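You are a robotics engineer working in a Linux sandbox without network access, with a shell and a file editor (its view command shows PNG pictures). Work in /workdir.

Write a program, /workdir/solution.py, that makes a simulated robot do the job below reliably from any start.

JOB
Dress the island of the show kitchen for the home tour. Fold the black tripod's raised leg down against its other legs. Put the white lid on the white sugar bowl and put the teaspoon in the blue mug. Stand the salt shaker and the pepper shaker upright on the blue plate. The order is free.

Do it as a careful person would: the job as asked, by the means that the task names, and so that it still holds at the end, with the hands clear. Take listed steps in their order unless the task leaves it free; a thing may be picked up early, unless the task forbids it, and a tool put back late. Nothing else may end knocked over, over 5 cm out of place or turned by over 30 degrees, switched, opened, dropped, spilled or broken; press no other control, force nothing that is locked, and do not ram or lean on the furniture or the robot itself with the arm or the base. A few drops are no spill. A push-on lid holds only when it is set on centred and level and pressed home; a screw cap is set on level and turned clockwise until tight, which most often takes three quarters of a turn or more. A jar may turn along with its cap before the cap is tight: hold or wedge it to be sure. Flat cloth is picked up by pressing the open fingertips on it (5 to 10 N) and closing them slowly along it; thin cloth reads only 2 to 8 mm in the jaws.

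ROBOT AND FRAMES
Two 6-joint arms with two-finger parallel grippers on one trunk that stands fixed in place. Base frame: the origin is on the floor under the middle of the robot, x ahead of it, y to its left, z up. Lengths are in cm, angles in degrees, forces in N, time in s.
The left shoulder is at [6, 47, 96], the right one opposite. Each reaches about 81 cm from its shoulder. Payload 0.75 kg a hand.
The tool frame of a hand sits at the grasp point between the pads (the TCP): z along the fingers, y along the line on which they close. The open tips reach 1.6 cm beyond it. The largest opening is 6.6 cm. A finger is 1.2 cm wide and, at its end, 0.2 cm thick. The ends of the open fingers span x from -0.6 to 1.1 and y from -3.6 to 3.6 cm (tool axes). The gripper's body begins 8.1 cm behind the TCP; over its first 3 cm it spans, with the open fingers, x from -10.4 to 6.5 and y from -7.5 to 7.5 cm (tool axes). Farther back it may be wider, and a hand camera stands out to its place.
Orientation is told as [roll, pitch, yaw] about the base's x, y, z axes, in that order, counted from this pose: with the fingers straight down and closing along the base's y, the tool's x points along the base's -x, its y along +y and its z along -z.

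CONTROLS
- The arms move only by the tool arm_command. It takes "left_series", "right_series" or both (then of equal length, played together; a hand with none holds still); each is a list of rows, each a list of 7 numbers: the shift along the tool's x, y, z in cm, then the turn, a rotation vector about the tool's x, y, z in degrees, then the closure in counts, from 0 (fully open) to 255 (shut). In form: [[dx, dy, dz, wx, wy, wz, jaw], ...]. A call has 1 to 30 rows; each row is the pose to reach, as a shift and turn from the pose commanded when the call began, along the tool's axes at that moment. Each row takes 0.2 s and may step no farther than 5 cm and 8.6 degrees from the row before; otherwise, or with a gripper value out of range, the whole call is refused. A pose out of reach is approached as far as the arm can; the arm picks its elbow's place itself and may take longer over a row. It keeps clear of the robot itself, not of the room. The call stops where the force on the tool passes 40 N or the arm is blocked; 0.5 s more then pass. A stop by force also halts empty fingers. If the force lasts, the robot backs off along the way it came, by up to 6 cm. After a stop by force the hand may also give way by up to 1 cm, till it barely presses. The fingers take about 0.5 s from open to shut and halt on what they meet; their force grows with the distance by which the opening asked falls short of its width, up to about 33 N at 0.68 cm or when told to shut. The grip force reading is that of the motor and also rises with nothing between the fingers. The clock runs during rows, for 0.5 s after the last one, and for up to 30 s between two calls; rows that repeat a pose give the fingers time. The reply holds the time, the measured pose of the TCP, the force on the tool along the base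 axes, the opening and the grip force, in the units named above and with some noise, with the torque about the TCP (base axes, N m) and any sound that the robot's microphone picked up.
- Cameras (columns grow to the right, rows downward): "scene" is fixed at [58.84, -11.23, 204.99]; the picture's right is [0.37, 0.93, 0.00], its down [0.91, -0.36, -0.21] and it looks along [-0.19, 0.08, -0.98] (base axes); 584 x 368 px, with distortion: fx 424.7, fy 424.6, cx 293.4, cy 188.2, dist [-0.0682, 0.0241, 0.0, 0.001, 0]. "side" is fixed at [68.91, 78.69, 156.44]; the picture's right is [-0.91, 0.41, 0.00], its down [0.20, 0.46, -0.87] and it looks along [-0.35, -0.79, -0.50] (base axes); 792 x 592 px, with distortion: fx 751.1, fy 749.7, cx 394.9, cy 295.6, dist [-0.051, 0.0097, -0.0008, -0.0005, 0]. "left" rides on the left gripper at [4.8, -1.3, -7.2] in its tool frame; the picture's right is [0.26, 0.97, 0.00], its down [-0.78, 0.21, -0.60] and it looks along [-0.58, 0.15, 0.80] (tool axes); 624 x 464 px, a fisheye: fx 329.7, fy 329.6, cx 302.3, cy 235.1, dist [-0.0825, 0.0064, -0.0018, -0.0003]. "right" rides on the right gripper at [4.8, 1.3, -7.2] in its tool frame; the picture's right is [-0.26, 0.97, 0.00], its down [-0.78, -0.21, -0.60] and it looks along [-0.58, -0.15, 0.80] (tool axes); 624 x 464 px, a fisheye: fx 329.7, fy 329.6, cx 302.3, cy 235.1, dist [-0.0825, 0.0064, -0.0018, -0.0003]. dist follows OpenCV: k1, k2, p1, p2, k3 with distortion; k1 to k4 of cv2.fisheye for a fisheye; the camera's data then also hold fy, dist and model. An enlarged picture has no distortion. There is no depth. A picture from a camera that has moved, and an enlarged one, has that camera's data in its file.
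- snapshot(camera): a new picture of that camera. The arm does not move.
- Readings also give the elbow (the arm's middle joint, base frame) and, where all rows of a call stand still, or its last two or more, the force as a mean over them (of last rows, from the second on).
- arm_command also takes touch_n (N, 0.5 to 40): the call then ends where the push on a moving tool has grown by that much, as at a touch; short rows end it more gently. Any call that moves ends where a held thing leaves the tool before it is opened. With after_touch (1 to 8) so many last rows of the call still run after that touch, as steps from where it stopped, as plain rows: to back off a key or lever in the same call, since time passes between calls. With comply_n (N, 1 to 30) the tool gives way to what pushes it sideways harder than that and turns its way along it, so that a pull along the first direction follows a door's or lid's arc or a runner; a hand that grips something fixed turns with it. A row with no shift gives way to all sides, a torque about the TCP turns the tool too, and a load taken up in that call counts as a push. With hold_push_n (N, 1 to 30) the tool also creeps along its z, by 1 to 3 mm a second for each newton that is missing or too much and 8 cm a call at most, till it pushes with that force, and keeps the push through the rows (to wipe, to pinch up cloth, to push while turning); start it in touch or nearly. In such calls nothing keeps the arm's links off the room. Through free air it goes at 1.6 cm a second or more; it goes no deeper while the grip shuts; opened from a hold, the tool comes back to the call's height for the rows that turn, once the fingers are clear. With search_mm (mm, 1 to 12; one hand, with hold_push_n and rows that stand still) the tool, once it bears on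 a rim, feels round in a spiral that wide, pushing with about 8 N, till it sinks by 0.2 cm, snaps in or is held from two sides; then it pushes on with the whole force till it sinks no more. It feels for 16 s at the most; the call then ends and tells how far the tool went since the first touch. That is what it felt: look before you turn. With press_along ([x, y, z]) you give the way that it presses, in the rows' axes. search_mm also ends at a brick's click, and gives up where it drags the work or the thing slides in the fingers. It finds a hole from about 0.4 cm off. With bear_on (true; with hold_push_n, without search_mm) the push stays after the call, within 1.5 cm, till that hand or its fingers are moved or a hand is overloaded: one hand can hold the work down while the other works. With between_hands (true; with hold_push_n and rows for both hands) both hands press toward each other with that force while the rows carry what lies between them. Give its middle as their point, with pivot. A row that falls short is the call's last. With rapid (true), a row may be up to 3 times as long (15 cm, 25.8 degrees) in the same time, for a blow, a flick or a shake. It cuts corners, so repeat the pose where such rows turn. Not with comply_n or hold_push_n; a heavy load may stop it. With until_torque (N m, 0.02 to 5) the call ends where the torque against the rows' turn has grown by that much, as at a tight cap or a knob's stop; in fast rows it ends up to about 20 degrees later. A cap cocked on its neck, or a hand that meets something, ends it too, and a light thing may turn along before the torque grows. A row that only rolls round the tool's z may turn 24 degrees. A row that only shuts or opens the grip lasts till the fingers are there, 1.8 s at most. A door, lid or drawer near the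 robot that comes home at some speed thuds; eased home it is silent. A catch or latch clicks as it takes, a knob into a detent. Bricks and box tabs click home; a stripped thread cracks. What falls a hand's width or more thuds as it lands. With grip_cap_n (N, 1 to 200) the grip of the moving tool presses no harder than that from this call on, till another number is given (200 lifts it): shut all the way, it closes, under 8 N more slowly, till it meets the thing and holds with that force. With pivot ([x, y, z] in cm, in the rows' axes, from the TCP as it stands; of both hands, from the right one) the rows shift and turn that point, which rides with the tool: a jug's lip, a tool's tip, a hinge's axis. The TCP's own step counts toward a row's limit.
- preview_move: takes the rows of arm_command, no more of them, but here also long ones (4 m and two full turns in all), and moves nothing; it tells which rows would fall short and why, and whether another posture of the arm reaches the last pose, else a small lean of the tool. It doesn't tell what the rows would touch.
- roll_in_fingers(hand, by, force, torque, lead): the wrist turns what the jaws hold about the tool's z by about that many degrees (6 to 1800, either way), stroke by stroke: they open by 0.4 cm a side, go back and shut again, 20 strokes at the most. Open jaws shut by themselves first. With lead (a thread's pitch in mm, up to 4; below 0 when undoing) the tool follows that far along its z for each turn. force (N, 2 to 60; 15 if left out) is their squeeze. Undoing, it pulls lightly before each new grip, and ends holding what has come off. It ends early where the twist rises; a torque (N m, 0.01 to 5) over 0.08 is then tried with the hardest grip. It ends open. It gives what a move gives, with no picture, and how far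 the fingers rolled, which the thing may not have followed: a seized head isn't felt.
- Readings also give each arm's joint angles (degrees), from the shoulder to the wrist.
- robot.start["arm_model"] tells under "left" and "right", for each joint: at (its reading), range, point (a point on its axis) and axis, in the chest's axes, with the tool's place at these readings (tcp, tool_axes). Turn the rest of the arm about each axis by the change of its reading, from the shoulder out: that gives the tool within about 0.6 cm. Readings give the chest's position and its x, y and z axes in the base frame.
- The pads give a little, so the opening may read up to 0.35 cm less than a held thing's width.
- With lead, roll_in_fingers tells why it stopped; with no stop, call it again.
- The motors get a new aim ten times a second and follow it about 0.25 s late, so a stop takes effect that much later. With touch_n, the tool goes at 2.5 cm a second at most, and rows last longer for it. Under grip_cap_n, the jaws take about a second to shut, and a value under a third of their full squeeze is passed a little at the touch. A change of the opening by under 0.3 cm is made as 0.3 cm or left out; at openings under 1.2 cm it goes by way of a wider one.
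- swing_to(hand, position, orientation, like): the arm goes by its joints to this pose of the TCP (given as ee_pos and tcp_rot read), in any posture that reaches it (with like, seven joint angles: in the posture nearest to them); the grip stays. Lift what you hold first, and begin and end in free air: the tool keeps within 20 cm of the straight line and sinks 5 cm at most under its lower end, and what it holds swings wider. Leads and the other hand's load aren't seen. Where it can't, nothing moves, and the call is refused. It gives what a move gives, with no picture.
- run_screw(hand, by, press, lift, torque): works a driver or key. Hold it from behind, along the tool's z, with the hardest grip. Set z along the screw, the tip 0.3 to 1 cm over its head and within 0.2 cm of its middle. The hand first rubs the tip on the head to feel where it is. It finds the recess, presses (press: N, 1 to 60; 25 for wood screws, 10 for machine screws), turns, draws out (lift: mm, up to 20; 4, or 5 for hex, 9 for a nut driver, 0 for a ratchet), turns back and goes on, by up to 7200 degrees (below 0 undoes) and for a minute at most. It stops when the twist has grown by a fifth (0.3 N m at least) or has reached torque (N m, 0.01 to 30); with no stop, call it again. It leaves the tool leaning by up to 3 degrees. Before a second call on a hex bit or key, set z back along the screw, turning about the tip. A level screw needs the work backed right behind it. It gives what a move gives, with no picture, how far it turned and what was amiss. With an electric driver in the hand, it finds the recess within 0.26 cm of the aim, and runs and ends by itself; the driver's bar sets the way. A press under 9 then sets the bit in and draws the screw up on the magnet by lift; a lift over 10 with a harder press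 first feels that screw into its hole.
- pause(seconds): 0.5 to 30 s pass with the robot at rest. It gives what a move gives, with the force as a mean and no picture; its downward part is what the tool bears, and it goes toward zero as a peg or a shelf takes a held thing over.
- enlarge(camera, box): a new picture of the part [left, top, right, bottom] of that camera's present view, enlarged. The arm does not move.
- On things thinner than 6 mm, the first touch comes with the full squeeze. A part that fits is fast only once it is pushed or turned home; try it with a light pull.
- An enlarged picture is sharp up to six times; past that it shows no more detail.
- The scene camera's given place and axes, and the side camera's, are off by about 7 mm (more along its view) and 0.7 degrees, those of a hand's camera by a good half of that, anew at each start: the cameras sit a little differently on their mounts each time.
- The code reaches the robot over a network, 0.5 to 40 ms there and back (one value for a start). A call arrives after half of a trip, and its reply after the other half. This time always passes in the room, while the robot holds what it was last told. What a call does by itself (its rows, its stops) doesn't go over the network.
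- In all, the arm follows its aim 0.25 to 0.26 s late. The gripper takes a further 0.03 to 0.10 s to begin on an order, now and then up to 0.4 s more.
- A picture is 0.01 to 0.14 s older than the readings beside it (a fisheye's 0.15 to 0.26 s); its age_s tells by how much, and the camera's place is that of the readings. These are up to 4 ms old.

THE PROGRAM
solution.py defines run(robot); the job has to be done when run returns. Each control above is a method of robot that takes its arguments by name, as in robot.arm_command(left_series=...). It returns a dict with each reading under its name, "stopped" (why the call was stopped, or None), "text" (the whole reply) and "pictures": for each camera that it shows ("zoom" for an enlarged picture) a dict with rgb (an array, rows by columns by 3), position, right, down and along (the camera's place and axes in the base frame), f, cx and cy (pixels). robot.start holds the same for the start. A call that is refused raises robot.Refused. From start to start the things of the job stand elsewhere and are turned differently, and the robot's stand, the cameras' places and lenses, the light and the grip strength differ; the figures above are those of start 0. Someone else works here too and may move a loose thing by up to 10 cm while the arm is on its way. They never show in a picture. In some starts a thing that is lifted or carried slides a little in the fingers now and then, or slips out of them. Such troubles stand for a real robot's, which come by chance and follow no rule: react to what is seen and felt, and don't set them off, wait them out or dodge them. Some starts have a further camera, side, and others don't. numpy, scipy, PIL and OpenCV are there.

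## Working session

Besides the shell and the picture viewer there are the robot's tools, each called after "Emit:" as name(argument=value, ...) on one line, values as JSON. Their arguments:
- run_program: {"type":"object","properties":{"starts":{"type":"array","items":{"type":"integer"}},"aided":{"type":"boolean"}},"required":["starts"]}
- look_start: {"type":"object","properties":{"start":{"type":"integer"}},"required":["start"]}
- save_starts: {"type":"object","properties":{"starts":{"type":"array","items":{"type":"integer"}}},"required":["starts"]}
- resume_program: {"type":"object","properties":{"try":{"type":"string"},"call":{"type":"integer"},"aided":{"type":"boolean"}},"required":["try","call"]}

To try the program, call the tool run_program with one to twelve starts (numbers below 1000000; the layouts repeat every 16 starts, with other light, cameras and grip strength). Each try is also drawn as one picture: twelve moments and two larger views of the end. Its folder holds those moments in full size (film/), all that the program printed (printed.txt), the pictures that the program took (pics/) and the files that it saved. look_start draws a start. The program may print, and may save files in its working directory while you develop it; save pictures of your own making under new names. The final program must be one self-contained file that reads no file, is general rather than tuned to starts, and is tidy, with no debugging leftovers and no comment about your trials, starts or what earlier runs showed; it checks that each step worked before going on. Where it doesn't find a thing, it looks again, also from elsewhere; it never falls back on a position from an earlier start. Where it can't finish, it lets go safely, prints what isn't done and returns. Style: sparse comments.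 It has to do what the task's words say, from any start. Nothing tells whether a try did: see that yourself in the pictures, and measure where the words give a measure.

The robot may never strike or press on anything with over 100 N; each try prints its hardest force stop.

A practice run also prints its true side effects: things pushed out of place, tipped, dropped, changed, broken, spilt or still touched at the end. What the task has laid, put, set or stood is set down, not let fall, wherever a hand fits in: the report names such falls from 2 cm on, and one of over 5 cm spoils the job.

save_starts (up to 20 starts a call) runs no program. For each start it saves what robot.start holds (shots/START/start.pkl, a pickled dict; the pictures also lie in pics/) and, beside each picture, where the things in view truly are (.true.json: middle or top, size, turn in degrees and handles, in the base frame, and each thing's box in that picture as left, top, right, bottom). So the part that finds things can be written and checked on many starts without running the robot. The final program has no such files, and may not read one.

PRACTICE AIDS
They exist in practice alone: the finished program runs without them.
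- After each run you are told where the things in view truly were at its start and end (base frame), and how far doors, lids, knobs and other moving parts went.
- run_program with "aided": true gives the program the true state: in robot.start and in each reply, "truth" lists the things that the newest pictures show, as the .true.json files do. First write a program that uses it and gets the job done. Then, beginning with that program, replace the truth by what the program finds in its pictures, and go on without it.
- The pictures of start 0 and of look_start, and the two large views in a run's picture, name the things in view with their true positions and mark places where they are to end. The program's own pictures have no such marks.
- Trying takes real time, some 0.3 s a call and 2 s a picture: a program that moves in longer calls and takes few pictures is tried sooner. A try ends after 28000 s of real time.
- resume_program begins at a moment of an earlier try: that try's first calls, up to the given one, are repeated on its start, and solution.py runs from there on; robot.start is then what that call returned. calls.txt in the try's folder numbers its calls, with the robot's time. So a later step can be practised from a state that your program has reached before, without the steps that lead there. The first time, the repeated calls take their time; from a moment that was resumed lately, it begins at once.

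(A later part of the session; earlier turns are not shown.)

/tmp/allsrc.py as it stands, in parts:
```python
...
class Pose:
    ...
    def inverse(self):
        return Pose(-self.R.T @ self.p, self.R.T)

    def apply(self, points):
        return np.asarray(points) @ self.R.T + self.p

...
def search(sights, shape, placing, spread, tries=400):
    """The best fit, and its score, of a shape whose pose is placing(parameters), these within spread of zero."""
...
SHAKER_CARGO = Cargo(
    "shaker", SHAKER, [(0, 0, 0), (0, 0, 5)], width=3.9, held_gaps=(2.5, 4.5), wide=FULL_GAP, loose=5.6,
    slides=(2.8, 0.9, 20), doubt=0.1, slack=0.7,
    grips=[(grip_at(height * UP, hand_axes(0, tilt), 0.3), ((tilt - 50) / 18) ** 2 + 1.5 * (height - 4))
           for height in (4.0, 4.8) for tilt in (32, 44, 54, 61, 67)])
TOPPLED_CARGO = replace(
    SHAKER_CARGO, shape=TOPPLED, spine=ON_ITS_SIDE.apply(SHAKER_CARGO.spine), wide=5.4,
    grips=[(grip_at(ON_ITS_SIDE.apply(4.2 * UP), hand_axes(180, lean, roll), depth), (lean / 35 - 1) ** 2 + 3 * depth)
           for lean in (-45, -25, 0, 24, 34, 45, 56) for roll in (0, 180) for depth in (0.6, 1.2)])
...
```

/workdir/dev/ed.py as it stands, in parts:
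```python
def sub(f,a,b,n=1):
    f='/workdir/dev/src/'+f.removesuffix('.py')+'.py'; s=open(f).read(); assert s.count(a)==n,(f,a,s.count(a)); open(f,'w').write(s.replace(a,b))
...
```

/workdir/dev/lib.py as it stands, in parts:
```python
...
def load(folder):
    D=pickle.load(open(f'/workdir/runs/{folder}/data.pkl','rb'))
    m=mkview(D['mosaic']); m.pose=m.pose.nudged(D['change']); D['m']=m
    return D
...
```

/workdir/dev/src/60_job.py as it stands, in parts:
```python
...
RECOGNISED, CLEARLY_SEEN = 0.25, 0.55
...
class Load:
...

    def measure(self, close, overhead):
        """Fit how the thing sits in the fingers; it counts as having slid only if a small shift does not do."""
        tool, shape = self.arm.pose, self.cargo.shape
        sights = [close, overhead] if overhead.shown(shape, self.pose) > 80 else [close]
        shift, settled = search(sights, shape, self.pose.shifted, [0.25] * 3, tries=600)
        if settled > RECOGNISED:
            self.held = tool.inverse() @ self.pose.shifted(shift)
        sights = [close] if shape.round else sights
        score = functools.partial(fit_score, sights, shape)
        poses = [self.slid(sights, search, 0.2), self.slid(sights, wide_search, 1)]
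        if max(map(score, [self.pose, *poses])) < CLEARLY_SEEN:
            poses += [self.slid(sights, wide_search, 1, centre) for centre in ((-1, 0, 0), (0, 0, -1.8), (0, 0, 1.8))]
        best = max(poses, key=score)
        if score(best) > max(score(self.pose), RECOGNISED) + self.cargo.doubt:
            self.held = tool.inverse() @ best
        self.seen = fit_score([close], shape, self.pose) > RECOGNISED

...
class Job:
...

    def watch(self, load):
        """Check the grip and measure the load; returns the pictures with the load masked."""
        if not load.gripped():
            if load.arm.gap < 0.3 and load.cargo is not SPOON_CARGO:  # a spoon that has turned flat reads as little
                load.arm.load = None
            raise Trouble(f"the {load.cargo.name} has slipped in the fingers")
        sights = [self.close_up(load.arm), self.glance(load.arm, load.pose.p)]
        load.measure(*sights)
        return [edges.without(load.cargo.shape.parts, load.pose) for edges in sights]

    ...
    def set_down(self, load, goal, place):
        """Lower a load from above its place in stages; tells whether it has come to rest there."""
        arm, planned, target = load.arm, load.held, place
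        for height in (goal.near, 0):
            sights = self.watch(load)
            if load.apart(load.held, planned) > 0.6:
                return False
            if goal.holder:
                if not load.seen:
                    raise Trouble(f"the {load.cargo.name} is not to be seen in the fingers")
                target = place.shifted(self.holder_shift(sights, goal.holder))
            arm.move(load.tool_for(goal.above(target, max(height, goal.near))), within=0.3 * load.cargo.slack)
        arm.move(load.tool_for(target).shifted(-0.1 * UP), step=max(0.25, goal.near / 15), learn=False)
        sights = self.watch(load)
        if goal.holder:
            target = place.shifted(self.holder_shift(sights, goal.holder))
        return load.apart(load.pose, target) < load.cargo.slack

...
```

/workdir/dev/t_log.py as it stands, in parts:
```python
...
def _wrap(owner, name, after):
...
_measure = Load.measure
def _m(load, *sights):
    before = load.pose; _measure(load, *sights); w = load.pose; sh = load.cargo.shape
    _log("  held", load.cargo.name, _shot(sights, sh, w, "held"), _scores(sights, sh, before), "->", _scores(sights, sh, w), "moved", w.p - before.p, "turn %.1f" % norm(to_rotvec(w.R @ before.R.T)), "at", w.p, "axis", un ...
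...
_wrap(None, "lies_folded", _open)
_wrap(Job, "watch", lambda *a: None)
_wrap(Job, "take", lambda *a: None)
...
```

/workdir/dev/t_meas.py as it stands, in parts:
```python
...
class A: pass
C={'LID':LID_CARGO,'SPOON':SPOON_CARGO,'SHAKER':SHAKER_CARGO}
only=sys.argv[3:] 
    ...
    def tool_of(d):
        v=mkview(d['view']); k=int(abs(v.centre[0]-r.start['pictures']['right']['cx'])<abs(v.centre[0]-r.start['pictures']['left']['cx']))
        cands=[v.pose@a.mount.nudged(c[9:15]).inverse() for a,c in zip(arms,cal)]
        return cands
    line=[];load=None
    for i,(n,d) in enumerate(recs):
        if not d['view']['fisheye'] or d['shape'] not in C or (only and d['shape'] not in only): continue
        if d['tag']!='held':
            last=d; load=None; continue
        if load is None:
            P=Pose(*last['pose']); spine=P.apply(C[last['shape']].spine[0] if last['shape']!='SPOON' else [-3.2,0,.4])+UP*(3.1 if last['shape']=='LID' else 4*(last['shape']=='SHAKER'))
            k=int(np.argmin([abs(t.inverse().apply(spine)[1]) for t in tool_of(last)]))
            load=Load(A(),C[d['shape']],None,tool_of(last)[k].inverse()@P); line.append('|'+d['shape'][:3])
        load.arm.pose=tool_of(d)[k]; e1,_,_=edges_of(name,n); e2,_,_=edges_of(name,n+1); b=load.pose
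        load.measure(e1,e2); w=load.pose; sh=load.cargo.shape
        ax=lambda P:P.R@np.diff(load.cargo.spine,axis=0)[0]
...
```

View /workdir/dev/m.png

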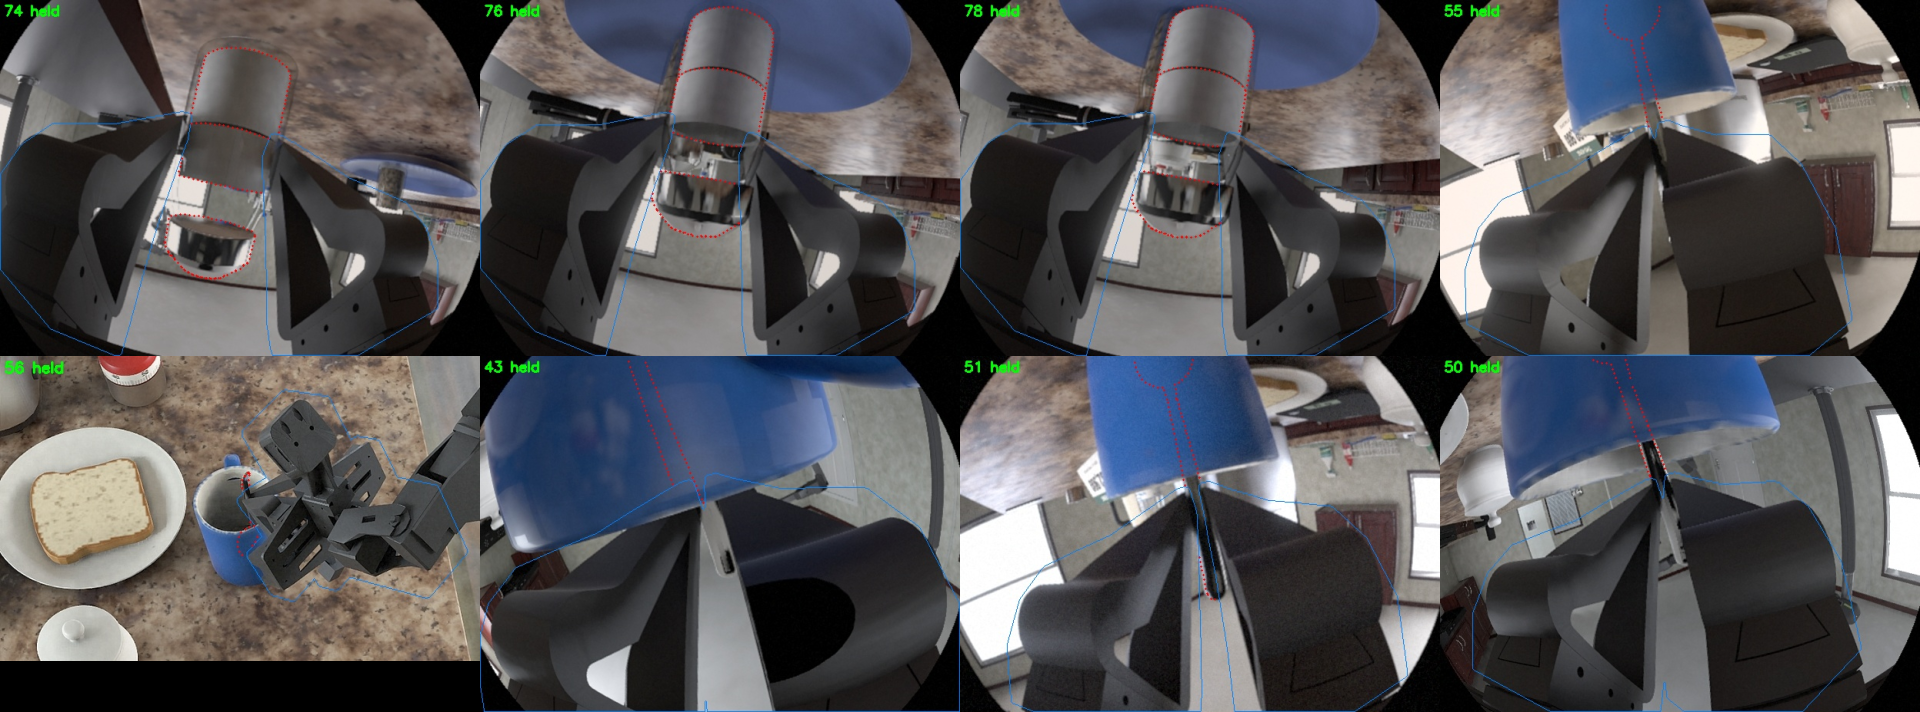

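```bash
cd /workdir/dev; python - <<'E'
from ed import *
sub('60_job.py','''    def measure(self, close, overhead):
''','''    def measure(self, close, overhead, far):
''')
sub('60_job.py','        if max(map(score, [self.pose, *poses])) < CLEARLY_SEEN:','        if far and max(map(score, [self.pose, *poses])) < CLEARLY_SEEN:')
sub('60_job.py','''    def watch(self, load):
        """Check the grip and measure the load; returns the pictures with the load masked."""
''','''    def watch(self, load, in_view=True):
        """Check the grip and measure the load; returns the pictures with the load masked."""
''')
sub('60_job.py','        load.measure(*sights)\n','        load.measure(*sights, far=in_view)\n')
sub('60_job.py','''step=max(0.25, goal.near / 15), learn=False)
        sights = self.watch(load)
''','''step=max(0.25, goal.near / 15), learn=False)
        sights = self.watch(load, in_view=goal.holder != "mug")
''')
s=open('t_meas.py').read().replace('load.measure(e1,e2)','load.measure(e1,e2,True)').replace("line.append('|'+d['shape'][:3])","line.append('|'+d['shape'][:3]+str(k)+str(load.held.p.round(1)))")
open('t_meas.py','w').write(s)
s=open('t_log.py').read().replace('def _m(load, *sights):','def _m(load, *sights, far):').replace('_measure(load, *sights);','_measure(load, *sights, far=far);').replace('_wrap(Job, "watch", lambda *a: None)','_wrap(Job, "watch", lambda *a, **k: None)')
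open('t_log.py','w').write(s)
E
python t_meas.py 0 '020_start62' SHAKER; grep PLAN ../runs/020_start62/log.txt
```

```text
020_start62 |SHA1[2.7 1.6 3.9] |SHA1[2.8 1.7 4.1] #76 0.29/0.63 d0.26; #78 0.22/0.64 d0.21; #82 0.29/0.70 d0.18; #86 0.26/0.67 d0.05;
 793/ 256 PLAN lid bowl ('right', np.float64(0.7), 45)
1136/ 361 PLAN teaspoon mug ('right', np.float64(1.9), 35)
1526/ 474 PLAN shaker plate ('left', np.float64(1.5), 54)
1876/ 564 PLAN shaker plate ('left', np.float64(0.8), 54)
```

```bash
cd /workdir/dev; python - <<'E'
s=open('t_meas.py').read()
s=s.replace("    line=[];load=None\n","""    line=[];load=None
    import re
    sides={};cur=0
    for l in open(folder+'/log.txt'):
        if 'PLAN' in l and "('" in l: cur=int("'right'" in l)
        m=re.search(r'held \\w+ #(\\d+)',l)
        if m: sides[int(m[1])]=cur
""").replace("            k=int(np.argmin([abs(t.inverse().apply(spine)[1]) for t in tool_of(last)]))","            k=sides[n]").replace("+str(k)+str(load.held.p.round(1))","").replace("'SHAKER':SHAKER_CARGO}","'SHAKER':SHAKER_CARGO,'TOPPLED':TOPPLED_CARGO}")
open('t_meas.py','w').write(s)
E
(for p in '024_*' '020_*' '023_*'; do python t_meas.py 0 "$p"; done > /tmp/m0 2>&1 & for p in '024_*' '020_*' '023_*'; do python t_meas.py 1 "$p"; done > /tmp/m1 2>&1; wait); cat /tmp/m0 /tmp/m1 | sort | grep "#\|Error" | cut -c1-420
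```

```text
020_start54 |LID #24 0.47/0.69 d0.04; |SPO |SHA |SHA
020_start55 |LID #17 0.69/0.52 d0.65; |SPO |SPO |SHA |SHA
020_start58 |LID #21 0.45/0.70 d0.08; |SPO |SPO #45 0.39/0.48 d0.31; #47 0.47/0.49 d0.15; #51 0.48/0.37 d0.27; #55 0.47/-0.08 d12.86 T67; |SHA #66 0.72/0.61 d2.62 T1; |SHA
020_start59 |LID |SPO #64 0.44/0.23 d0.07; |SHA |SHA
020_start62 |LID |SPO #32 0.68/0.43 d2.02 T12; |SHA |SHA #76 0.69/0.74 d1.88 T3;
020_start64 |LID |SPO |SHA #51 0.77/0.70 d0.58 T1; |SHA #72 0.52/0.41 d1.53 T2; #74 0.46/0.51 d0.04; #76 0.44/0.54 d0.06; #78 0.44/0.48 d0.10; |SHA #85 0.75/0.65 d1.97 T1;
023_start12 |SHA |SHA |TOP |TOP #42 0.44/0.50 d0.28; |SHA |SHA
023_start13 |SHA |SHA |TOP |TOP #81 0.45/0.54 d0.27; #83 0.43/0.56 d0.09; |SHA |SHA
023_start3 |SHA |SHA |TOP |TOP |TOP #51 0.47/-0.04 d0.20; #57 0.46/0.07 d0.08; |TOP #64 0.46/0.51 d0.15; #66 0.32/0.61 d0.19; #68 0.41/0.68 d1.13 T9; #70 0.38/0.19 d0.23; #72 0.47/0.50 d1.22 T11; #76 0.49/0.38 d0.03; #78 0.46/0.28 d0.02; |TOP #87 0.47/0.20 d0.11; #89 0.46/0.16 d0.06; |SHA |SHA #119 0.60/0.00 d2.81 T11; #121 0.79/0.73 d1.29 T12;
024_start67 |LID |SPO #52 0.44/0.09 d0.22; |SHA #63 0.74/0.35 d3.73 T3; |SHA #92 0.50/0.75 d0.27; #94 0.64/0.72 d0.51 T2;
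024_start69 |LID |LID #28 0.49/0.79 d0.10; |SPO #39 0.64/0.55 d8.04 T44; #52 0.18/0.63 d0.24; |SHA |SHA
024_start71 |LID |SPO #43 0.01/0.11 d0.00; |SHA |SHA
024_start72 |LID #13 0.81/0.81 d0.48; |SPO |SPO |SHA #68 0.73/0.04 d0.47; |SHA
024_start74 |LID |SPO #33 0.36/0.50 d0.30; #35 0.70/-0.02 d1.58 T4; |SHA |SHA
```

```bash
cd /workdir; ls; ls dev dev/src; cat dev/build.sh; wc -l dev/src/*; awk 'length>120 {print FILENAME": "FNR}' dev/src/*
```

```text
dev
pics
runs
shots
solution.py
start0
dev:
__pycache__
base.py
build.sh
design.py
ed.py
fit1.py
fit2.py
hand.py
lib.py
lying.py
m.png
m2.png
map.png
mont.py
old_route.py
reg.py
reg1.py
scenes0.png
scenes1.png
src
src_v14
src_v16
src_v17
src_v18
src_v19
t_a.py
t_all.py
t_cal.py
t_cal2.py
t_cal3.py
t_cal4.py
t_cal5.py
t_cal6.py
t_calib.py
t_cap.py
t_cap2.py
t_close.py
t_fold.py
t_lid5.py
t_log.py
t_meas.py
t_open.py
t_plan.py
t_sab.py
t_sp.py
t_stairs.py
t_things.py
t_tip.py
t_tipall.py
t_tiponly.py
t_tmp.py
t_tmp2.py
t_top.py
t_top2.py
t_top3.py
t_top4.py
t_top5.py
t_top6.py
t_top7.py
t_trip.py
t_trip2.py
tab.py
th0.pkl
th1.pkl
th10.pkl
th11.pkl
th12.pkl
th13.pkl
th14.pkl
th15.pkl
th2.pkl
th3.pkl
th4.pkl
th5.pkl
th6.pkl
th7.pkl
th8.pkl
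th9.pkl
things.pkl

dev/src:
10_geometry.py
15_shapes.py
20_arm.py
30_route.py
40_survey.py
50_plan.py
60_job.py
#!/bin/bash
cd /workdir; cat dev/src/[0-9]*.py "$@" > solution.py; python -c "import solution"
  313 dev/src/10_geometry.py
  256 dev/src/15_shapes.py
  283 dev/src/20_arm.py
  126 dev/src/30_route.py
  248 dev/src/40_survey.py
  296 dev/src/50_plan.py
  455 dev/src/60_job.py
 1977 total
```

```bash
cd /workdir; cat dev/src/60_job*
```

```text
# ---------------------------------------------------------------- the job

# Tool position (left arm; mirrored for the right), turn from the arm's own direction, tilt and roll.
CALIBRATION_VIEWS = [(42, 25, 114, 0, 0, 0), (35, 35, 115, 30, 50, 0), (50, 35, 114, 75, 50, 0),
                     (35, 20, 114, 90, 40, -165), (35, 35, 115, 45, 50, -150), (55, 20, 115, 0, 50, 150),
                     (35, 35, 115, -45, 40, 150), (40, 5, 114, -30, 50, 0)]
SEARCH_VIEWS = [(38, 25, 128, 0, 35, -150), (46, 45, 124, 0, 35, -150), (54, 35, 120, 0, 35, -150),
                (30, 35, 122, 0, 35, -150), (30, 15, 124, 0, 35, -150), (38, 5, 124, 0, 50, -150),
                (55, 20, 115, 0, 50, -150)]
OVER_EVERYTHING = Obstacles(floor=TOP + 17.5)
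OVER_THE_THINGS = Obstacles(floor=TOP + 10)
HOLDERS = {"bowl": BOWL, "mug": MUG, "plate": PLATE}
AWKWARD = 14
RECOGNISED, CLEARLY_SEEN = 0.25, 0.55
MOST_TRIES = 5


def parked(arm):
    return arm.joints_for(Pose(np.array([23, arm.outward * 64, 118.0]), hand_axes(arm.outward * 45, 0)))


def is_parked(arm):
    return norm(arm.pose.p - arm.true_pose(parked(arm)).p) < 3


def confirm(sights, name, shape, pose):
    """The pose of a thing that should still be about where it was found."""
    spread = [0.6, 0.6] if shape.round else [0.6, 0.6, 5]
    x, score = search(sights, shape, on_counter(pose), spread)
    if score < RECOGNISED or (np.abs(x) > 1.5 * np.array(spread)).any():
        raise Moved(f"the {name} is not where it was")
    return on_counter(pose)(x)


def lie_of(sights, cargo, found):
    """The pose of a thing on the counter; it lies the usual way up unless another fits clearly better."""
    poses = [found @ lie for lie in cargo.lies]
    scores = [search(sights, cargo.shape, on_counter(pose), [0.6, 0.6, 5])[1] for pose in poses]
    return poses[np.argmax([scores[0] + 0.04, *scores[1:]])]


def perch_of(sights, cargo, found):
    """The pose of a thing that rests on another one, where it may be tipped."""
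    def placing(x):
        return found.nudged(np.r_[x, 0])

    return placing(wide_search(sights, cargo.shape, placing, [1, 1, 0.7, 18, 18])[0])


def lies_folded(sights, tripod):
    """Whether the leg is seen folded, and no opening fits clearly better; the tripod may have shifted and rolled."""
    def score(opening):
        def placing(x):
            return on_counter(tripod)(x[:2]) @ leg_pose(opening, x[2])

        return search(sights, UPPER_LEG, placing, [0.5, 0.6, 8], tries=600)[1]

    return score(0) > max(RECOGNISED, *(score(opening) - 0.05 for opening in (5, 9, 14, 20)))


@dataclass
class Load:
    """What a hand holds, where it was taken from, its pose in the tool's frame, and whether it was last seen so."""
    arm: Arm
    cargo: Cargo
    source: Pose
    held: Pose
    seen: bool = True

    @property
    def pose(self):
        return self.arm.pose @ self.held

    def tool_for(self, pose):
        return pose @ self.held.inverse()

    def apart(self, one, other):
        return norm(one.apply(self.cargo.spine) - other.apply(self.cargo.spine)).max()

    def gripped(self):
        return self.cargo.held_gaps[0] < self.arm.gap < self.cargo.held_gaps[1]

    def measure(self, close, overhead, far):
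        """Fit how the thing sits in the fingers; it counts as having slid only if a small shift does not do."""
        tool, shape = self.arm.pose, self.cargo.shape
        sights = [close, overhead] if overhead.shown(shape, self.pose) > 80 else [close]
        shift, settled = search(sights, shape, self.pose.shifted, [0.25] * 3, tries=600)
        if settled > RECOGNISED:
            self.held = tool.inverse() @ self.pose.shifted(shift)
        sights = [close] if shape.round else sights
        score = functools.partial(fit_score, sights, shape)
        poses = [self.slid(sights, search, 0.2), self.slid(sights, wide_search, 1)]
        if far and max(map(score, [self.pose, *poses])) < CLEARLY_SEEN:
            poses += [self.slid(sights, wide_search, 1, centre) for centre in ((-1, 0, 0), (0, 0, -1.8), (0, 0, 1.8))]
        best = max(poses, key=score)
        if score(best) > max(score(self.pose), RECOGNISED) + self.cargo.doubt:
            self.held = tool.inverse() @ best
        self.seen = fit_score([close], shape, self.pose) > RECOGNISED

    def slid(self, sights, find, size, centre=(0, 0, 0)):
        """The best pose after sliding along and across the spine and pivoting; sizes are shares of cargo.slides."""
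        tool, shape, slides = self.arm.pose, self.cargo.shape, np.array(self.cargo.slides)
        foot, head = self.held.apply(self.cargo.spine)
        along, closing = unit((head - foot) * [1, 0, 1]), np.array([0.0, 1, 0])
        axes = np.array([along, np.cross(closing, along), closing])
        pivot = foot + along * (([PAD_X, 0, 0.8] - foot) @ along)

        def placing(x):
            x = np.r_[x[:3] + centre * slides, x[3:], np.zeros(6 - len(x))]
            turned = tool @ Pose(pivot, from_rotvec(x[[5, 4, 2]] @ axes))
            return turned @ self.held.shifted(x[[0, 1, 3]] @ axes - pivot)

        x = find(sights, shape, placing, size * slides)[0]
        return placing(refine(sights, shape, placing, np.r_[x, 0, 0, 0], [*2 * slides, 0.4, 6, 6]))


class Job:
    def __init__(self, robot):
        self.robot = robot
        self.arms = [Arm(robot, side) for side in ("left", "right")]
        self.scene = View(robot.start["pictures"]["scene"])
        self.grain = self.empty_mouth = None
        self.things, self.obstacles = Things(), OVER_EVERYTHING
        self.witnessed, self.vain_searches = set(), 0

    # ------------------------------------------------------------ looking

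    def tour(self, arm, views):
        """Stop at each of these views that the arm can reach, high over the counter."""
        for x, y, z, turn, tilt, roll in views:
            place = np.array([x, y * arm.outward, z], float)
            azimuth = heading(place - arm.shoulder) - turn * arm.outward
            q = arm.joints_for(Pose(place, hand_axes(azimuth, tilt, roll * arm.outward)))
            path = q is not None and route(arm, arm.read, q, OVER_EVERYTHING, hand_points(FULL_GAP))
            if path:
                with reported():
                    arm.hurry(path)
                    yield
        self.park(arm)

    def calibrate(self):
        for arm in self.arms:
            self.park(arm)
        for enough in (6, 5):
            mosaic = overhead_mosaic(self.robot)
            pictures = [[arm.picture() for _ in self.tour(arm, CALIBRATION_VIEWS)] for arm in self.arms]
            self.scene.pose = calibrate(self.arms, mosaic, pictures)
            self.grain = GrainMap(mosaic.placed(self.scene.pose))
            if all(len(arm.sightings) >= enough for arm in self.arms):
                return
        raise Trouble("the hand cameras cannot be located over the counter")

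    def overview(self):
        survey = Survey(overhead_mosaic(self.robot).placed(self.scene.pose))
        return find_things(survey, self.witnessed, self.empty_mouth)

    def survey(self):
        """Find the things from above; for any that are missing, look again and then from the hands."""
        for arm in self.arms:
            self.park(arm)
        self.things = self.overview()
        if not self.things.complete():
            self.things = self.overview()
        if not self.things.complete() and self.vain_searches < 2:
            self.search_from_hands()
            self.vain_searches += not self.things.complete()
        self.obstacles = self.things.obstacles()

    def search_from_hands(self):
        for arm in self.arms:
            for _ in self.tour(arm, (view for view in SEARCH_VIEWS if not self.things.complete())):
                with reported():
                    close = self.close_up(arm)
                    close.view.rgb = close.view.rgb * (close.hidden == 0)[..., None]
                    survey = Survey(close.view)
                    for shape, pose in self.things.bodies():
                        survey.claim(shape, pose)
                    self.things.add_missing(find_things(survey, self.witnessed))

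    def glance(self, arm, point):
        """The edges in an enlarged overhead picture round a point, without the hand."""
        size = np.array(self.scene.rgb.shape[1::-1])
        span = size * 0.07 * self.scene.focal[0] / (self.scene.pose.p[2] - TOP)
        corner = np.clip(self.scene.project(point) - span / 2, 0, size - 1 - span)
        picture = self.robot.enlarge(camera="scene", box=np.r_[corner, corner + span].tolist())["pictures"]["zoom"]
        return Edges(View(picture).placed(self.scene.pose)).without(HAND_PARTS + finger_parts(arm.gap), arm.pose)

    def close_up(self, arm):
        return Edges(arm.look(self.grain)).without(finger_parts(arm.gap), arm.pose)

    def watch(self, load, in_view=True):
        """Check the grip and measure the load; returns the pictures with the load masked."""
        if not load.gripped():
            if load.arm.gap < 0.3 and load.cargo is not SPOON_CARGO:  # a spoon that has turned flat reads as little
                load.arm.load = None
            raise Trouble(f"the {load.cargo.name} has slipped in the fingers")
        sights = [self.close_up(load.arm), self.glance(load.arm, load.pose.p)]
        load.measure(*sights, far=in_view)
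        return [edges.without(load.cargo.shape.parts, load.pose) for edges in sights]

    # ------------------------------------------------------------ getting clear

    @staticmethod
    def rise(arm, floor, outline):
        """Lift the hand till the outline is over this height, or as far as the arm can."""
        needed = floor + 1 - arm.pose.apply(outline)[:, 2].min()
        for share in (1, 0.6, 0.3):
            q = raised(arm, arm.read, share * needed)
            path = q is not None and straight_path(arm, arm.read, q)
            if path and needed > 0.5:
                return arm.follow(path)

    def park(self, arm):
        """Take a hand out of the overhead camera's view."""
        obstacles, hand = self.obstacles + OVER_THE_THINGS, hand_points(round(arm.gap, 1))
        for _ in range(3):
            with reported():
                if not is_parked(arm):
                    self.rise(arm, obstacles.floor, hand)
                    if path := route(arm, arm.read, parked(arm), obstacles, hand, 3.0):
                        arm.hurry(path)
                    else:
                        self.rise(arm, OVER_EVERYTHING.floor, hand)
                if not arm.aim_known or not is_parked(arm):
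                    arm.swing(parked(arm))
                return

    @staticmethod
    def withdraw(arm):
        """Back the fingers out along their own line, as far as the arm can."""
        for distance in (STAND_OFF, 3.0, 1.5):
            if arm.joints_for(backed(arm.pose, distance)) is not None:
                return arm.move(backed(arm.pose, distance), step=0.8)

    def recover(self):
        """Set down what is held and get the hands out from among the things."""
        for arm in self.arms:
            for action in (self.put_back, self.put_back, self.lower_and_let_go, self.lower_and_let_go, self.let_go):
                if arm.load:
                    with reported():
                        action(arm.load)
            if not is_parked(arm):
                with reported():
                    self.withdraw(arm)

    def put_back(self, load):
        self.deliver(load, laid_down(load.cargo, free_places(load.cargo, load.source, self.things)))

    def lower_and_let_go(self, load):
        arm = load.arm
        drop = self.obstacles.drop(arm.pose.apply(laden(load.cargo, load.held.inverse())))
        arm.move(arm.pose.shifted(-max(drop - 0.2, 0) * UP), step=0.5, learn=False)
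        self.let_go(load)

    # ------------------------------------------------------------ the steps

    def fold_leg(self):
        arm, axes, path = plan_fold(self.arms, self.things)
        arm.open_to(0)
        arm.hurry(path)
        tripod = self.things.tripod
        tripod = confirm([self.glance(arm, tripod.apply([6, 0, 3]))], "tripod", TRIPOD, tripod)
        widest = min(self.things.opening + 8, WIDEST_OPENING)
        arm.move(pressing(tripod, widest, axes), within=0.2)
        tripod = confirm([self.glance(arm, tripod.apply([6, 0, 3]))], "tripod", TRIPOD, tripod)
        arc = [arm.joints_for(pressing(tripod, opening, axes)) for opening in np.linspace(widest, 0, 24)]
        if any(q is None for q in arc):
            raise Trouble("the tripod's leg is out of reach")
        arm.follow(arc, learn=False)
        arm.move(pressing(tripod, 0, axes, beyond=0.5), step=0.3, learn=False)
        arm.move(pressing(tripod, 15, axes), learn=False)
        self.withdraw(arm)
        if not lies_folded([self.close_up(arm), self.glance(arm, tripod.apply([-8, 0, 4]))], tripod):
            raise Trouble("the leg is not all the way down")
        self.witnessed.add("leg")

    def take(self, cargo, plan):
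        """Close in on a thing, looking again at each stage, then grasp and lift it."""
        arm, found = plan.arm, plan.pick.thing
        arm.open_to(cargo.wide)
        arm.hurry(plan.approach)
        sights = [self.close_up(arm), self.glance(arm, found.p)]
        tool, perched = found @ plan.grip, found.p[2] > TOP + 0.1
        thing = (perch_of if perched else lie_of)(sights, cargo, found)
        grip = thing.inverse() @ (Pose(thing.apply(plan.grip.p), tool.R) if perched else tool)
        thing = confirm(sights, cargo.name, cargo.shape, thing)
        for distance, step, within in ((1.4, 1.0, 0.2), (0, 0.4, 0.12)):
            arm.move(backed(thing @ grip, distance), step, within)
            thing = confirm([self.close_up(arm)], cargo.name, cargo.shape, thing)
        for deeper in (0, 0.3):
            tool = (thing @ grip).shifted(-deeper * UP)
            if deeper or norm(tool.p - arm.pose.p) > 0.3:
                arm.move(tool, step=0.4, within=0.15, learn=not deeper)
            arm.open_to(cargo.width + 0.6, rows=4)
            load = Load(arm, cargo, plan.source, arm.pose.inverse() @ thing)
            with reported():
                arm.open_to(0)
            if load.gripped():
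                arm.load, self.obstacles = load, self.things.obstacles(plan.source)
                arm.move(arm.pose.shifted(LIFT * UP), step=0.6)
                self.watch(load)
                return load
            arm.open_to(cargo.wide, rows=3)
            thing = confirm([self.close_up(arm)], cargo.name, cargo.shape, thing)
        raise Trouble(f"the fingers missed the {cargo.name}")

    def holder_shift(self, sights, name):
        """How far the thing that takes the load has shifted since the survey."""
        before = getattr(self.things, name)
        shift = confirm(sights, name, HOLDERS[name], before).p - before.p
        return shift if norm(shift) > 0.15 else np.zeros(3)

    def set_down(self, load, goal, place):
        """Lower a load from above its place in stages; tells whether it has come to rest there."""
        arm, planned, target = load.arm, load.held, place
        for height in (goal.near, 0):
            sights = self.watch(load)
            if load.apart(load.held, planned) > 0.6:
                return False
            if goal.holder:
                if not load.seen:
                    raise Trouble(f"the {load.cargo.name} is not to be seen in the fingers")
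                target = place.shifted(self.holder_shift(sights, goal.holder))
            arm.move(load.tool_for(goal.above(target, max(height, goal.near))), within=0.3 * load.cargo.slack)
        arm.move(load.tool_for(target).shifted(-0.1 * UP), step=max(0.25, goal.near / 15), learn=False)
        sights = self.watch(load, in_view=goal.holder != "mug")
        if goal.holder:
            target = place.shifted(self.holder_shift(sights, goal.holder))
        return load.apart(load.pose, target) < load.cargo.slack

    def convey(self, load, path):
        """Follow a path in short legs, till the fingers tell that the load has slid; tells whether it got there."""
        arm, gap = load.arm, load.arm.gap
        for leg in np.array_split(path, math.ceil(len(path) / 3)):
            arm.follow(leg)
            if abs(arm.gap - gap) > 0.15:
                self.watch(load)
                return False
        return True

    def deliver(self, load, goal):
        """Carry a load to a goal and set it down; when it slides in the fingers, the way is planned anew."""
        arm = load.arm
        for _ in range(7):
            place, path = plan_delivery(arm, load.cargo, load.held.inverse(), goal, self.obstacles)
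            if not self.convey(load, path):
                continue
            over = arm.pose
            try:
                if self.set_down(load, goal, place.thing):
                    return self.let_go(load)
            finally:
                if arm.load and norm(over.p - arm.pose.p) > 0.5:
                    arm.move(Pose(over.p, arm.pose.R), step=0.6)
        raise Trouble(f"the {load.cargo.name} does not come to rest")

    def let_go(self, load):
        arm, cargo = load.arm, load.cargo
        self.obstacles += Obstacles.around(cargo.shape, load.pose)
        arm.open_to(max(arm.gap, 0.9) + 0.5)
        arm.load = None
        arm.open_to(cargo.loose, rows=2)
        self.withdraw(arm)

    def find_again(self, load, name):
        """Look for a holder that has been moved, if need be with the hand taken back out of the view."""
        arm, things = load.arm, self.things
        seen = self.overview()
        if getattr(seen, name) is None:
            height = HOLDERS[name].points[:, 2].max()
            goal = laid_down(load.cargo, free_places(load.cargo, load.source, things), hover=height + 2)
            obstacles = self.obstacles + Obstacles(floor=TOP + height)
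            self.convey(load, plan_delivery(arm, load.cargo, load.held.inverse(), goal, obstacles)[1])
            seen = self.overview()
        if getattr(seen, name) is None:
            raise Trouble(f"the {name} is not to be seen")
        things.shakers = [shaker for shaker in things.shakers if shaker is load.source or not things.on_plate(shaker)]
        things.shakers += [shaker for shaker in seen.shakers
                           if seen.on_plate(shaker) and norm((shaker.p - load.pose.p)[:2]) > 2 * SHAKER_RADIUS]
        setattr(things, name, getattr(seen, name))
        self.obstacles = things.obstacles(load.source)

    def carry(self, cargo, sources, aim):
        goal = aim(self.arms, self.things)
        plan = plan_transfer(self.arms, cargo, sources, goal, self.things)
        if plan is None or plan.cost > AWKWARD:
            staged = plan_staging(self.arms, cargo, sources[0], goal, self.things)
            plan = staged if staged and (plan is None or staged.cost < plan.cost - 3) else plan
        if plan is None:
            raise Trouble(f"no safe way found to carry the {cargo.name}")
        self.witnessed.discard(cargo.name)
        load = self.take(cargo, plan)
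        try:
            self.deliver(load, plan.goal)
        except Moved:
            self.find_again(load, goal.holder)
            self.deliver(load, aim(self.arms, self.things))
        if plan.goal is goal:
            self.witnessed.add(cargo.name)

    def place_lid(self):
        self.carry(LID_CARGO, [self.things.lid], on_bowl)

    def place_spoon(self):
        self.empty_mouth = self.things.mouth
        self.carry(SPOON_CARGO, [self.things.spoon], in_mug)

    def stand_shaker_up(self):
        self.carry(TOPPLED_CARGO, self.things.toppled[:1], stood_up)

    def place_shaker(self):
        self.carry(SHAKER_CARGO, self.things.loose_shakers(), on_plate)

    def open_steps(self):
        """Each step that is not done yet, with its action if the things for it have been found."""
        things = self.things
        standing = len(things.shakers) - len(things.loose_shakers())
        in_sight = things.plate and things.loose_shakers() and len(things.shakers + things.toppled) == 2
        steps = [("fold the tripod's leg", things.folded, things.tripod, self.fold_leg),
                 ("put the lid on the bowl", things.covered, things.lid and things.bowl, self.place_lid),
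                 ("put the teaspoon in the mug", things.filled, things.spoon and things.mug, self.place_spoon),
                 ("stand a toppled shaker up", not things.toppled, True, self.stand_shaker_up),
                 ("stand the first shaker on the plate", standing > 0, in_sight, self.place_shaker),
                 ("stand the second shaker on the plate", standing > 1, in_sight, self.place_shaker)]
        return {name: action if ready else None for name, done, ready, action in steps if not done}

    def work(self):
        for arm in self.arms:
            arm.swing(parked(arm))
        self.calibrate()
        tries = collections.Counter()
        while True:
            self.survey()
            steps = self.open_steps()
            name = next((name for name, action in steps.items() if action and tries[name] < MOST_TRIES), None)
            if name is None:
                return
            tries[name] += 1
            try:
                steps[name]()
            except MISHAPS as mishap:
                print(f"Trying to {name}: {mishap}")
                self.recover()
                if tries[name] == 3:
                    self.calibrate()


def run(robot):
    job = Job(robot)
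    with reported():
        job.work()
    undone = job.open_steps()
    print("Not done: " + "; ".join(undone) if undone else "The island is dressed.")
```

```bash
cd /workdir; cp -r dev/src dev/src_v20; dev/build.sh dev/t_log.py; cat dev/t_log.py
```

```text
# ---- development logging (not part of the final program)
import pickle as _pk, time as _tm, traceback as _tb
np.set_printoptions(precision=2, suppress=True, linewidth=200)
_LOG = {"n": 0, "t0": _tm.time(), "rec": [], "clock": 0}
def _log(*a):
    with open("log.txt", "a") as f: print("%4d/%4d" % (_tm.time() - _LOG["t0"], _LOG["clock"]), *a, file=f)
def _wrap(owner, name, after):
    get = (lambda: globals()[name]) if owner is None else (lambda: owner.__dict__[name])
    raw = get(); static = isinstance(raw, staticmethod); fn = raw.__func__ if static else raw
    def w(*a, **k):
        try: r = fn(*a, **k)
        except Trouble as e:
            if not getattr(e, "seen", 0): _log("TROUBLE in", name, e); e.seen = 1
            raise
        after(r, *a, **k); return r
    if owner is None: globals()[name] = w
    else: setattr(owner, name, staticmethod(w) if static else w)
def _name(shape): return next((k for k, v in globals().items() if v is shape), "?")
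def _tr(r, arm, reply):
    _LOG["clock"] = reply.get("clock", 0); arm.force = np.array(reply[arm.side + "_contact_force"]); arm.gf = reply[arm.side + "_grasp_force"]
_wrap(Arm, "take_readings", _tr)
_wrap(Arm, "command", lambda *a, **k: None)
_wrap(Arm, "line", lambda *a, **k: None)
_wrap(Arm, "follow", lambda r, arm, path, learn=True: _log("   follow", arm.side[0], len(path), "at", arm.pose.p, "err", (arm.pose.p - arm.true_pose(path[-1]).p), "q", arm.read.round().astype(int), "F", arm.force.round().astype(int), "gap", arm.gap))
_wrap(Arm, "open_to", lambda r, arm, gap, rows=1: _log("   jaw", round(gap, 2), "->", arm.gap, arm.gf))
def _shot(sights, shape, pose, tag):
    ns = []
    for edges in sights:
        _LOG["n"] += 1; v = edges.view; ns.append(_LOG["n"])
        im = np.ascontiguousarray(v.rgb[..., ::-1]); im = (255 * (im / 255.) ** .75).astype(np.uint8)
        cv2.drawContours(im, cv2.findContours(edges.hidden, cv2.RETR_LIST, cv2.CHAIN_APPROX_NONE)[0], -1, (255, 128, 0), 1)
        px = v.project(pose.apply(edges.outline(shape, pose)[0][::3]))
        for p in px[edges.visible(px)]: cv2.circle(im, (int(round(p[0])), int(round(p[1]))), 1, (0, 0, 255), -1)
        cv2.putText(im, "%d %s" % (_LOG["n"], tag), (5, 20), 0, .6, (0, 255, 0), 2)
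        cv2.imwrite("v%03d.jpg" % _LOG["n"], im)
        _pk.dump(dict(view=v.__dict__ | {"pose": (v.pose.p, v.pose.R), "rgb": cv2.imencode(".jpg", v.rgb, [1, 96])[1]}, hidden=np.packbits(edges.hidden), shape=_name(shape), pose=(pose.p, pose.R), tag=tag), open("v%03d.pkl" % _LOG["n"], "wb"))
    return "#" + ",".join(map(str, ns))
def _scores(sights, shape, pose): return np.array([fit_score([e], shape, pose) for e in sights])
_confirm = confirm
def confirm(sights, name, shape, pose, *a):
    try: r = _confirm(sights, name, shape, pose, *a)
    except Trouble as e:
        _log("  confirm FAILED", name, _shot(sights, shape, pose, name + " failed"), _scores(sights, shape, pose)); e.seen = 1
        raise
    _log("  confirm", name, _shot(sights, shape, r, name), _scores(sights, shape, r), "shift", (r.p - pose.p)[:2], round(norm(to_rotvec(r.R @ pose.R.T)), 1))
    return r
_measure = Load.measure
def _m(load, *sights, far):
    before = load.pose; _measure(load, *sights, far=far); w = load.pose; sh = load.cargo.shape
    _log("  held", load.cargo.name, _shot(sights, sh, w, "held"), _scores(sights, sh, before), "->", _scores(sights, sh, w), "moved", w.p - before.p, "turn %.1f" % norm(to_rotvec(w.R @ before.R.T)), "at", w.p, "axis", unit(w.R @ np.diff(load.cargo.spine, axis=0)[0]), "gap", load.arm.gap)
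Load.measure = _m
def _things(r, survey, *a):
    _LOG["n"] += 1
    cv2.imwrite("s%03d.jpg" % _LOG["n"], survey.view.rgb[..., ::-1], [1, 95])
    _pk.dump(survey.view.__dict__ | {"pose": (survey.view.pose.p, survey.view.pose.R), "rgb": None}, open("s%03d.pkl" % _LOG["n"], "wb"))
    _log("SURVEY #%d" % _LOG["n"], {k: (v.p[:2].round(2).tolist() if isinstance(v, Pose) else [s.p.round(2).tolist() for s in v] if isinstance(v, list) else v) for k, v in r.__dict__.items() if k not in ("clutter", "mouth")})
_wrap(None, "find_things", _things)
_wrap(None, "plan_transfer", lambda r, arms, cargo, src, goal, th: _log("PLAN", cargo.name, goal.holder, r and (r.arm.side, round(r.cost, 1), round(angle_between((r.pick.thing @ r.grip).R[:, 2], -UP)))))
_wrap(None, "plan_delivery", lambda r, *a: _log("DELIVER", r[0].thing.p, round(r[0].cost, 1), len(r[1])))
_wrap(Job, "set_down", lambda r, job, load, goal, place: _log("  SET_DOWN", r, "apart %.2f" % load.apart(load.pose, place)))
_wrap(None, "lie_of", lambda r, sights, cargo, found: len(cargo.lies) > 1 and _log("  LIE", r.R[2, 2] > 0, np.array([search(sights, cargo.shape, on_counter(found @ l), [0.6, 0.6, 5])[1] for l in cargo.lies])))
_wrap(None, "perch_of", lambda r, sights, cargo, found: _log("  PERCH", r.p, r.R[:, 2]))
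_wrap(Job, "search_from_hands", lambda r, job: _log("HAND SEARCH", job.things.complete()))
def _open(r, sights, tripod):
    fits = [(o, search(sights, UPPER_LEG, lambda x: on_counter(tripod)(x[:2]) @ leg_pose(o, x[2]), [0.5, 0.6, 8], tries=600)) for o in (0, 5, 9)]
    x = fits[0][1][0]; pose = on_counter(tripod)(x[:2]) @ leg_pose(0, x[2])
    _log("  FOLDED", r, x, _shot(sights, UPPER_LEG, pose, "leg"), [round(f[1][1], 2) for f in fits], "tripod", tripod.p, "%.2f" % heading(tripod.R[:, 0]))
_wrap(None, "lies_folded", _open)
_wrap(Job, "watch", lambda *a, **k: None)
_wrap(Job, "take", lambda *a: None)
_wrap(None, "plan_fold", lambda r, *a: _log("FOLD", r[0].side))
def _cal(r, job):
    _log("CALIBRATED", [len(a.sightings) for a in job.arms], np.array([a.sight_errors(a.calibration).std() for a in job.arms]))
    _pk.dump([a.calibration for a in job.arms], open("cal.pkl", "wb"))
_wrap(Job, "calibrate", _cal)
_run = run
def run(robot):
    try: _run(robot)
    except Exception: _log(_tb.format_exc()); print(_tb.format_exc()[-600:])
    _log("END", _tm.strftime("%H:%M:%S", _tm.gmtime(_LOG["t0"])), _tm.strftime("%H:%M:%S", _tm.gmtime()))
```

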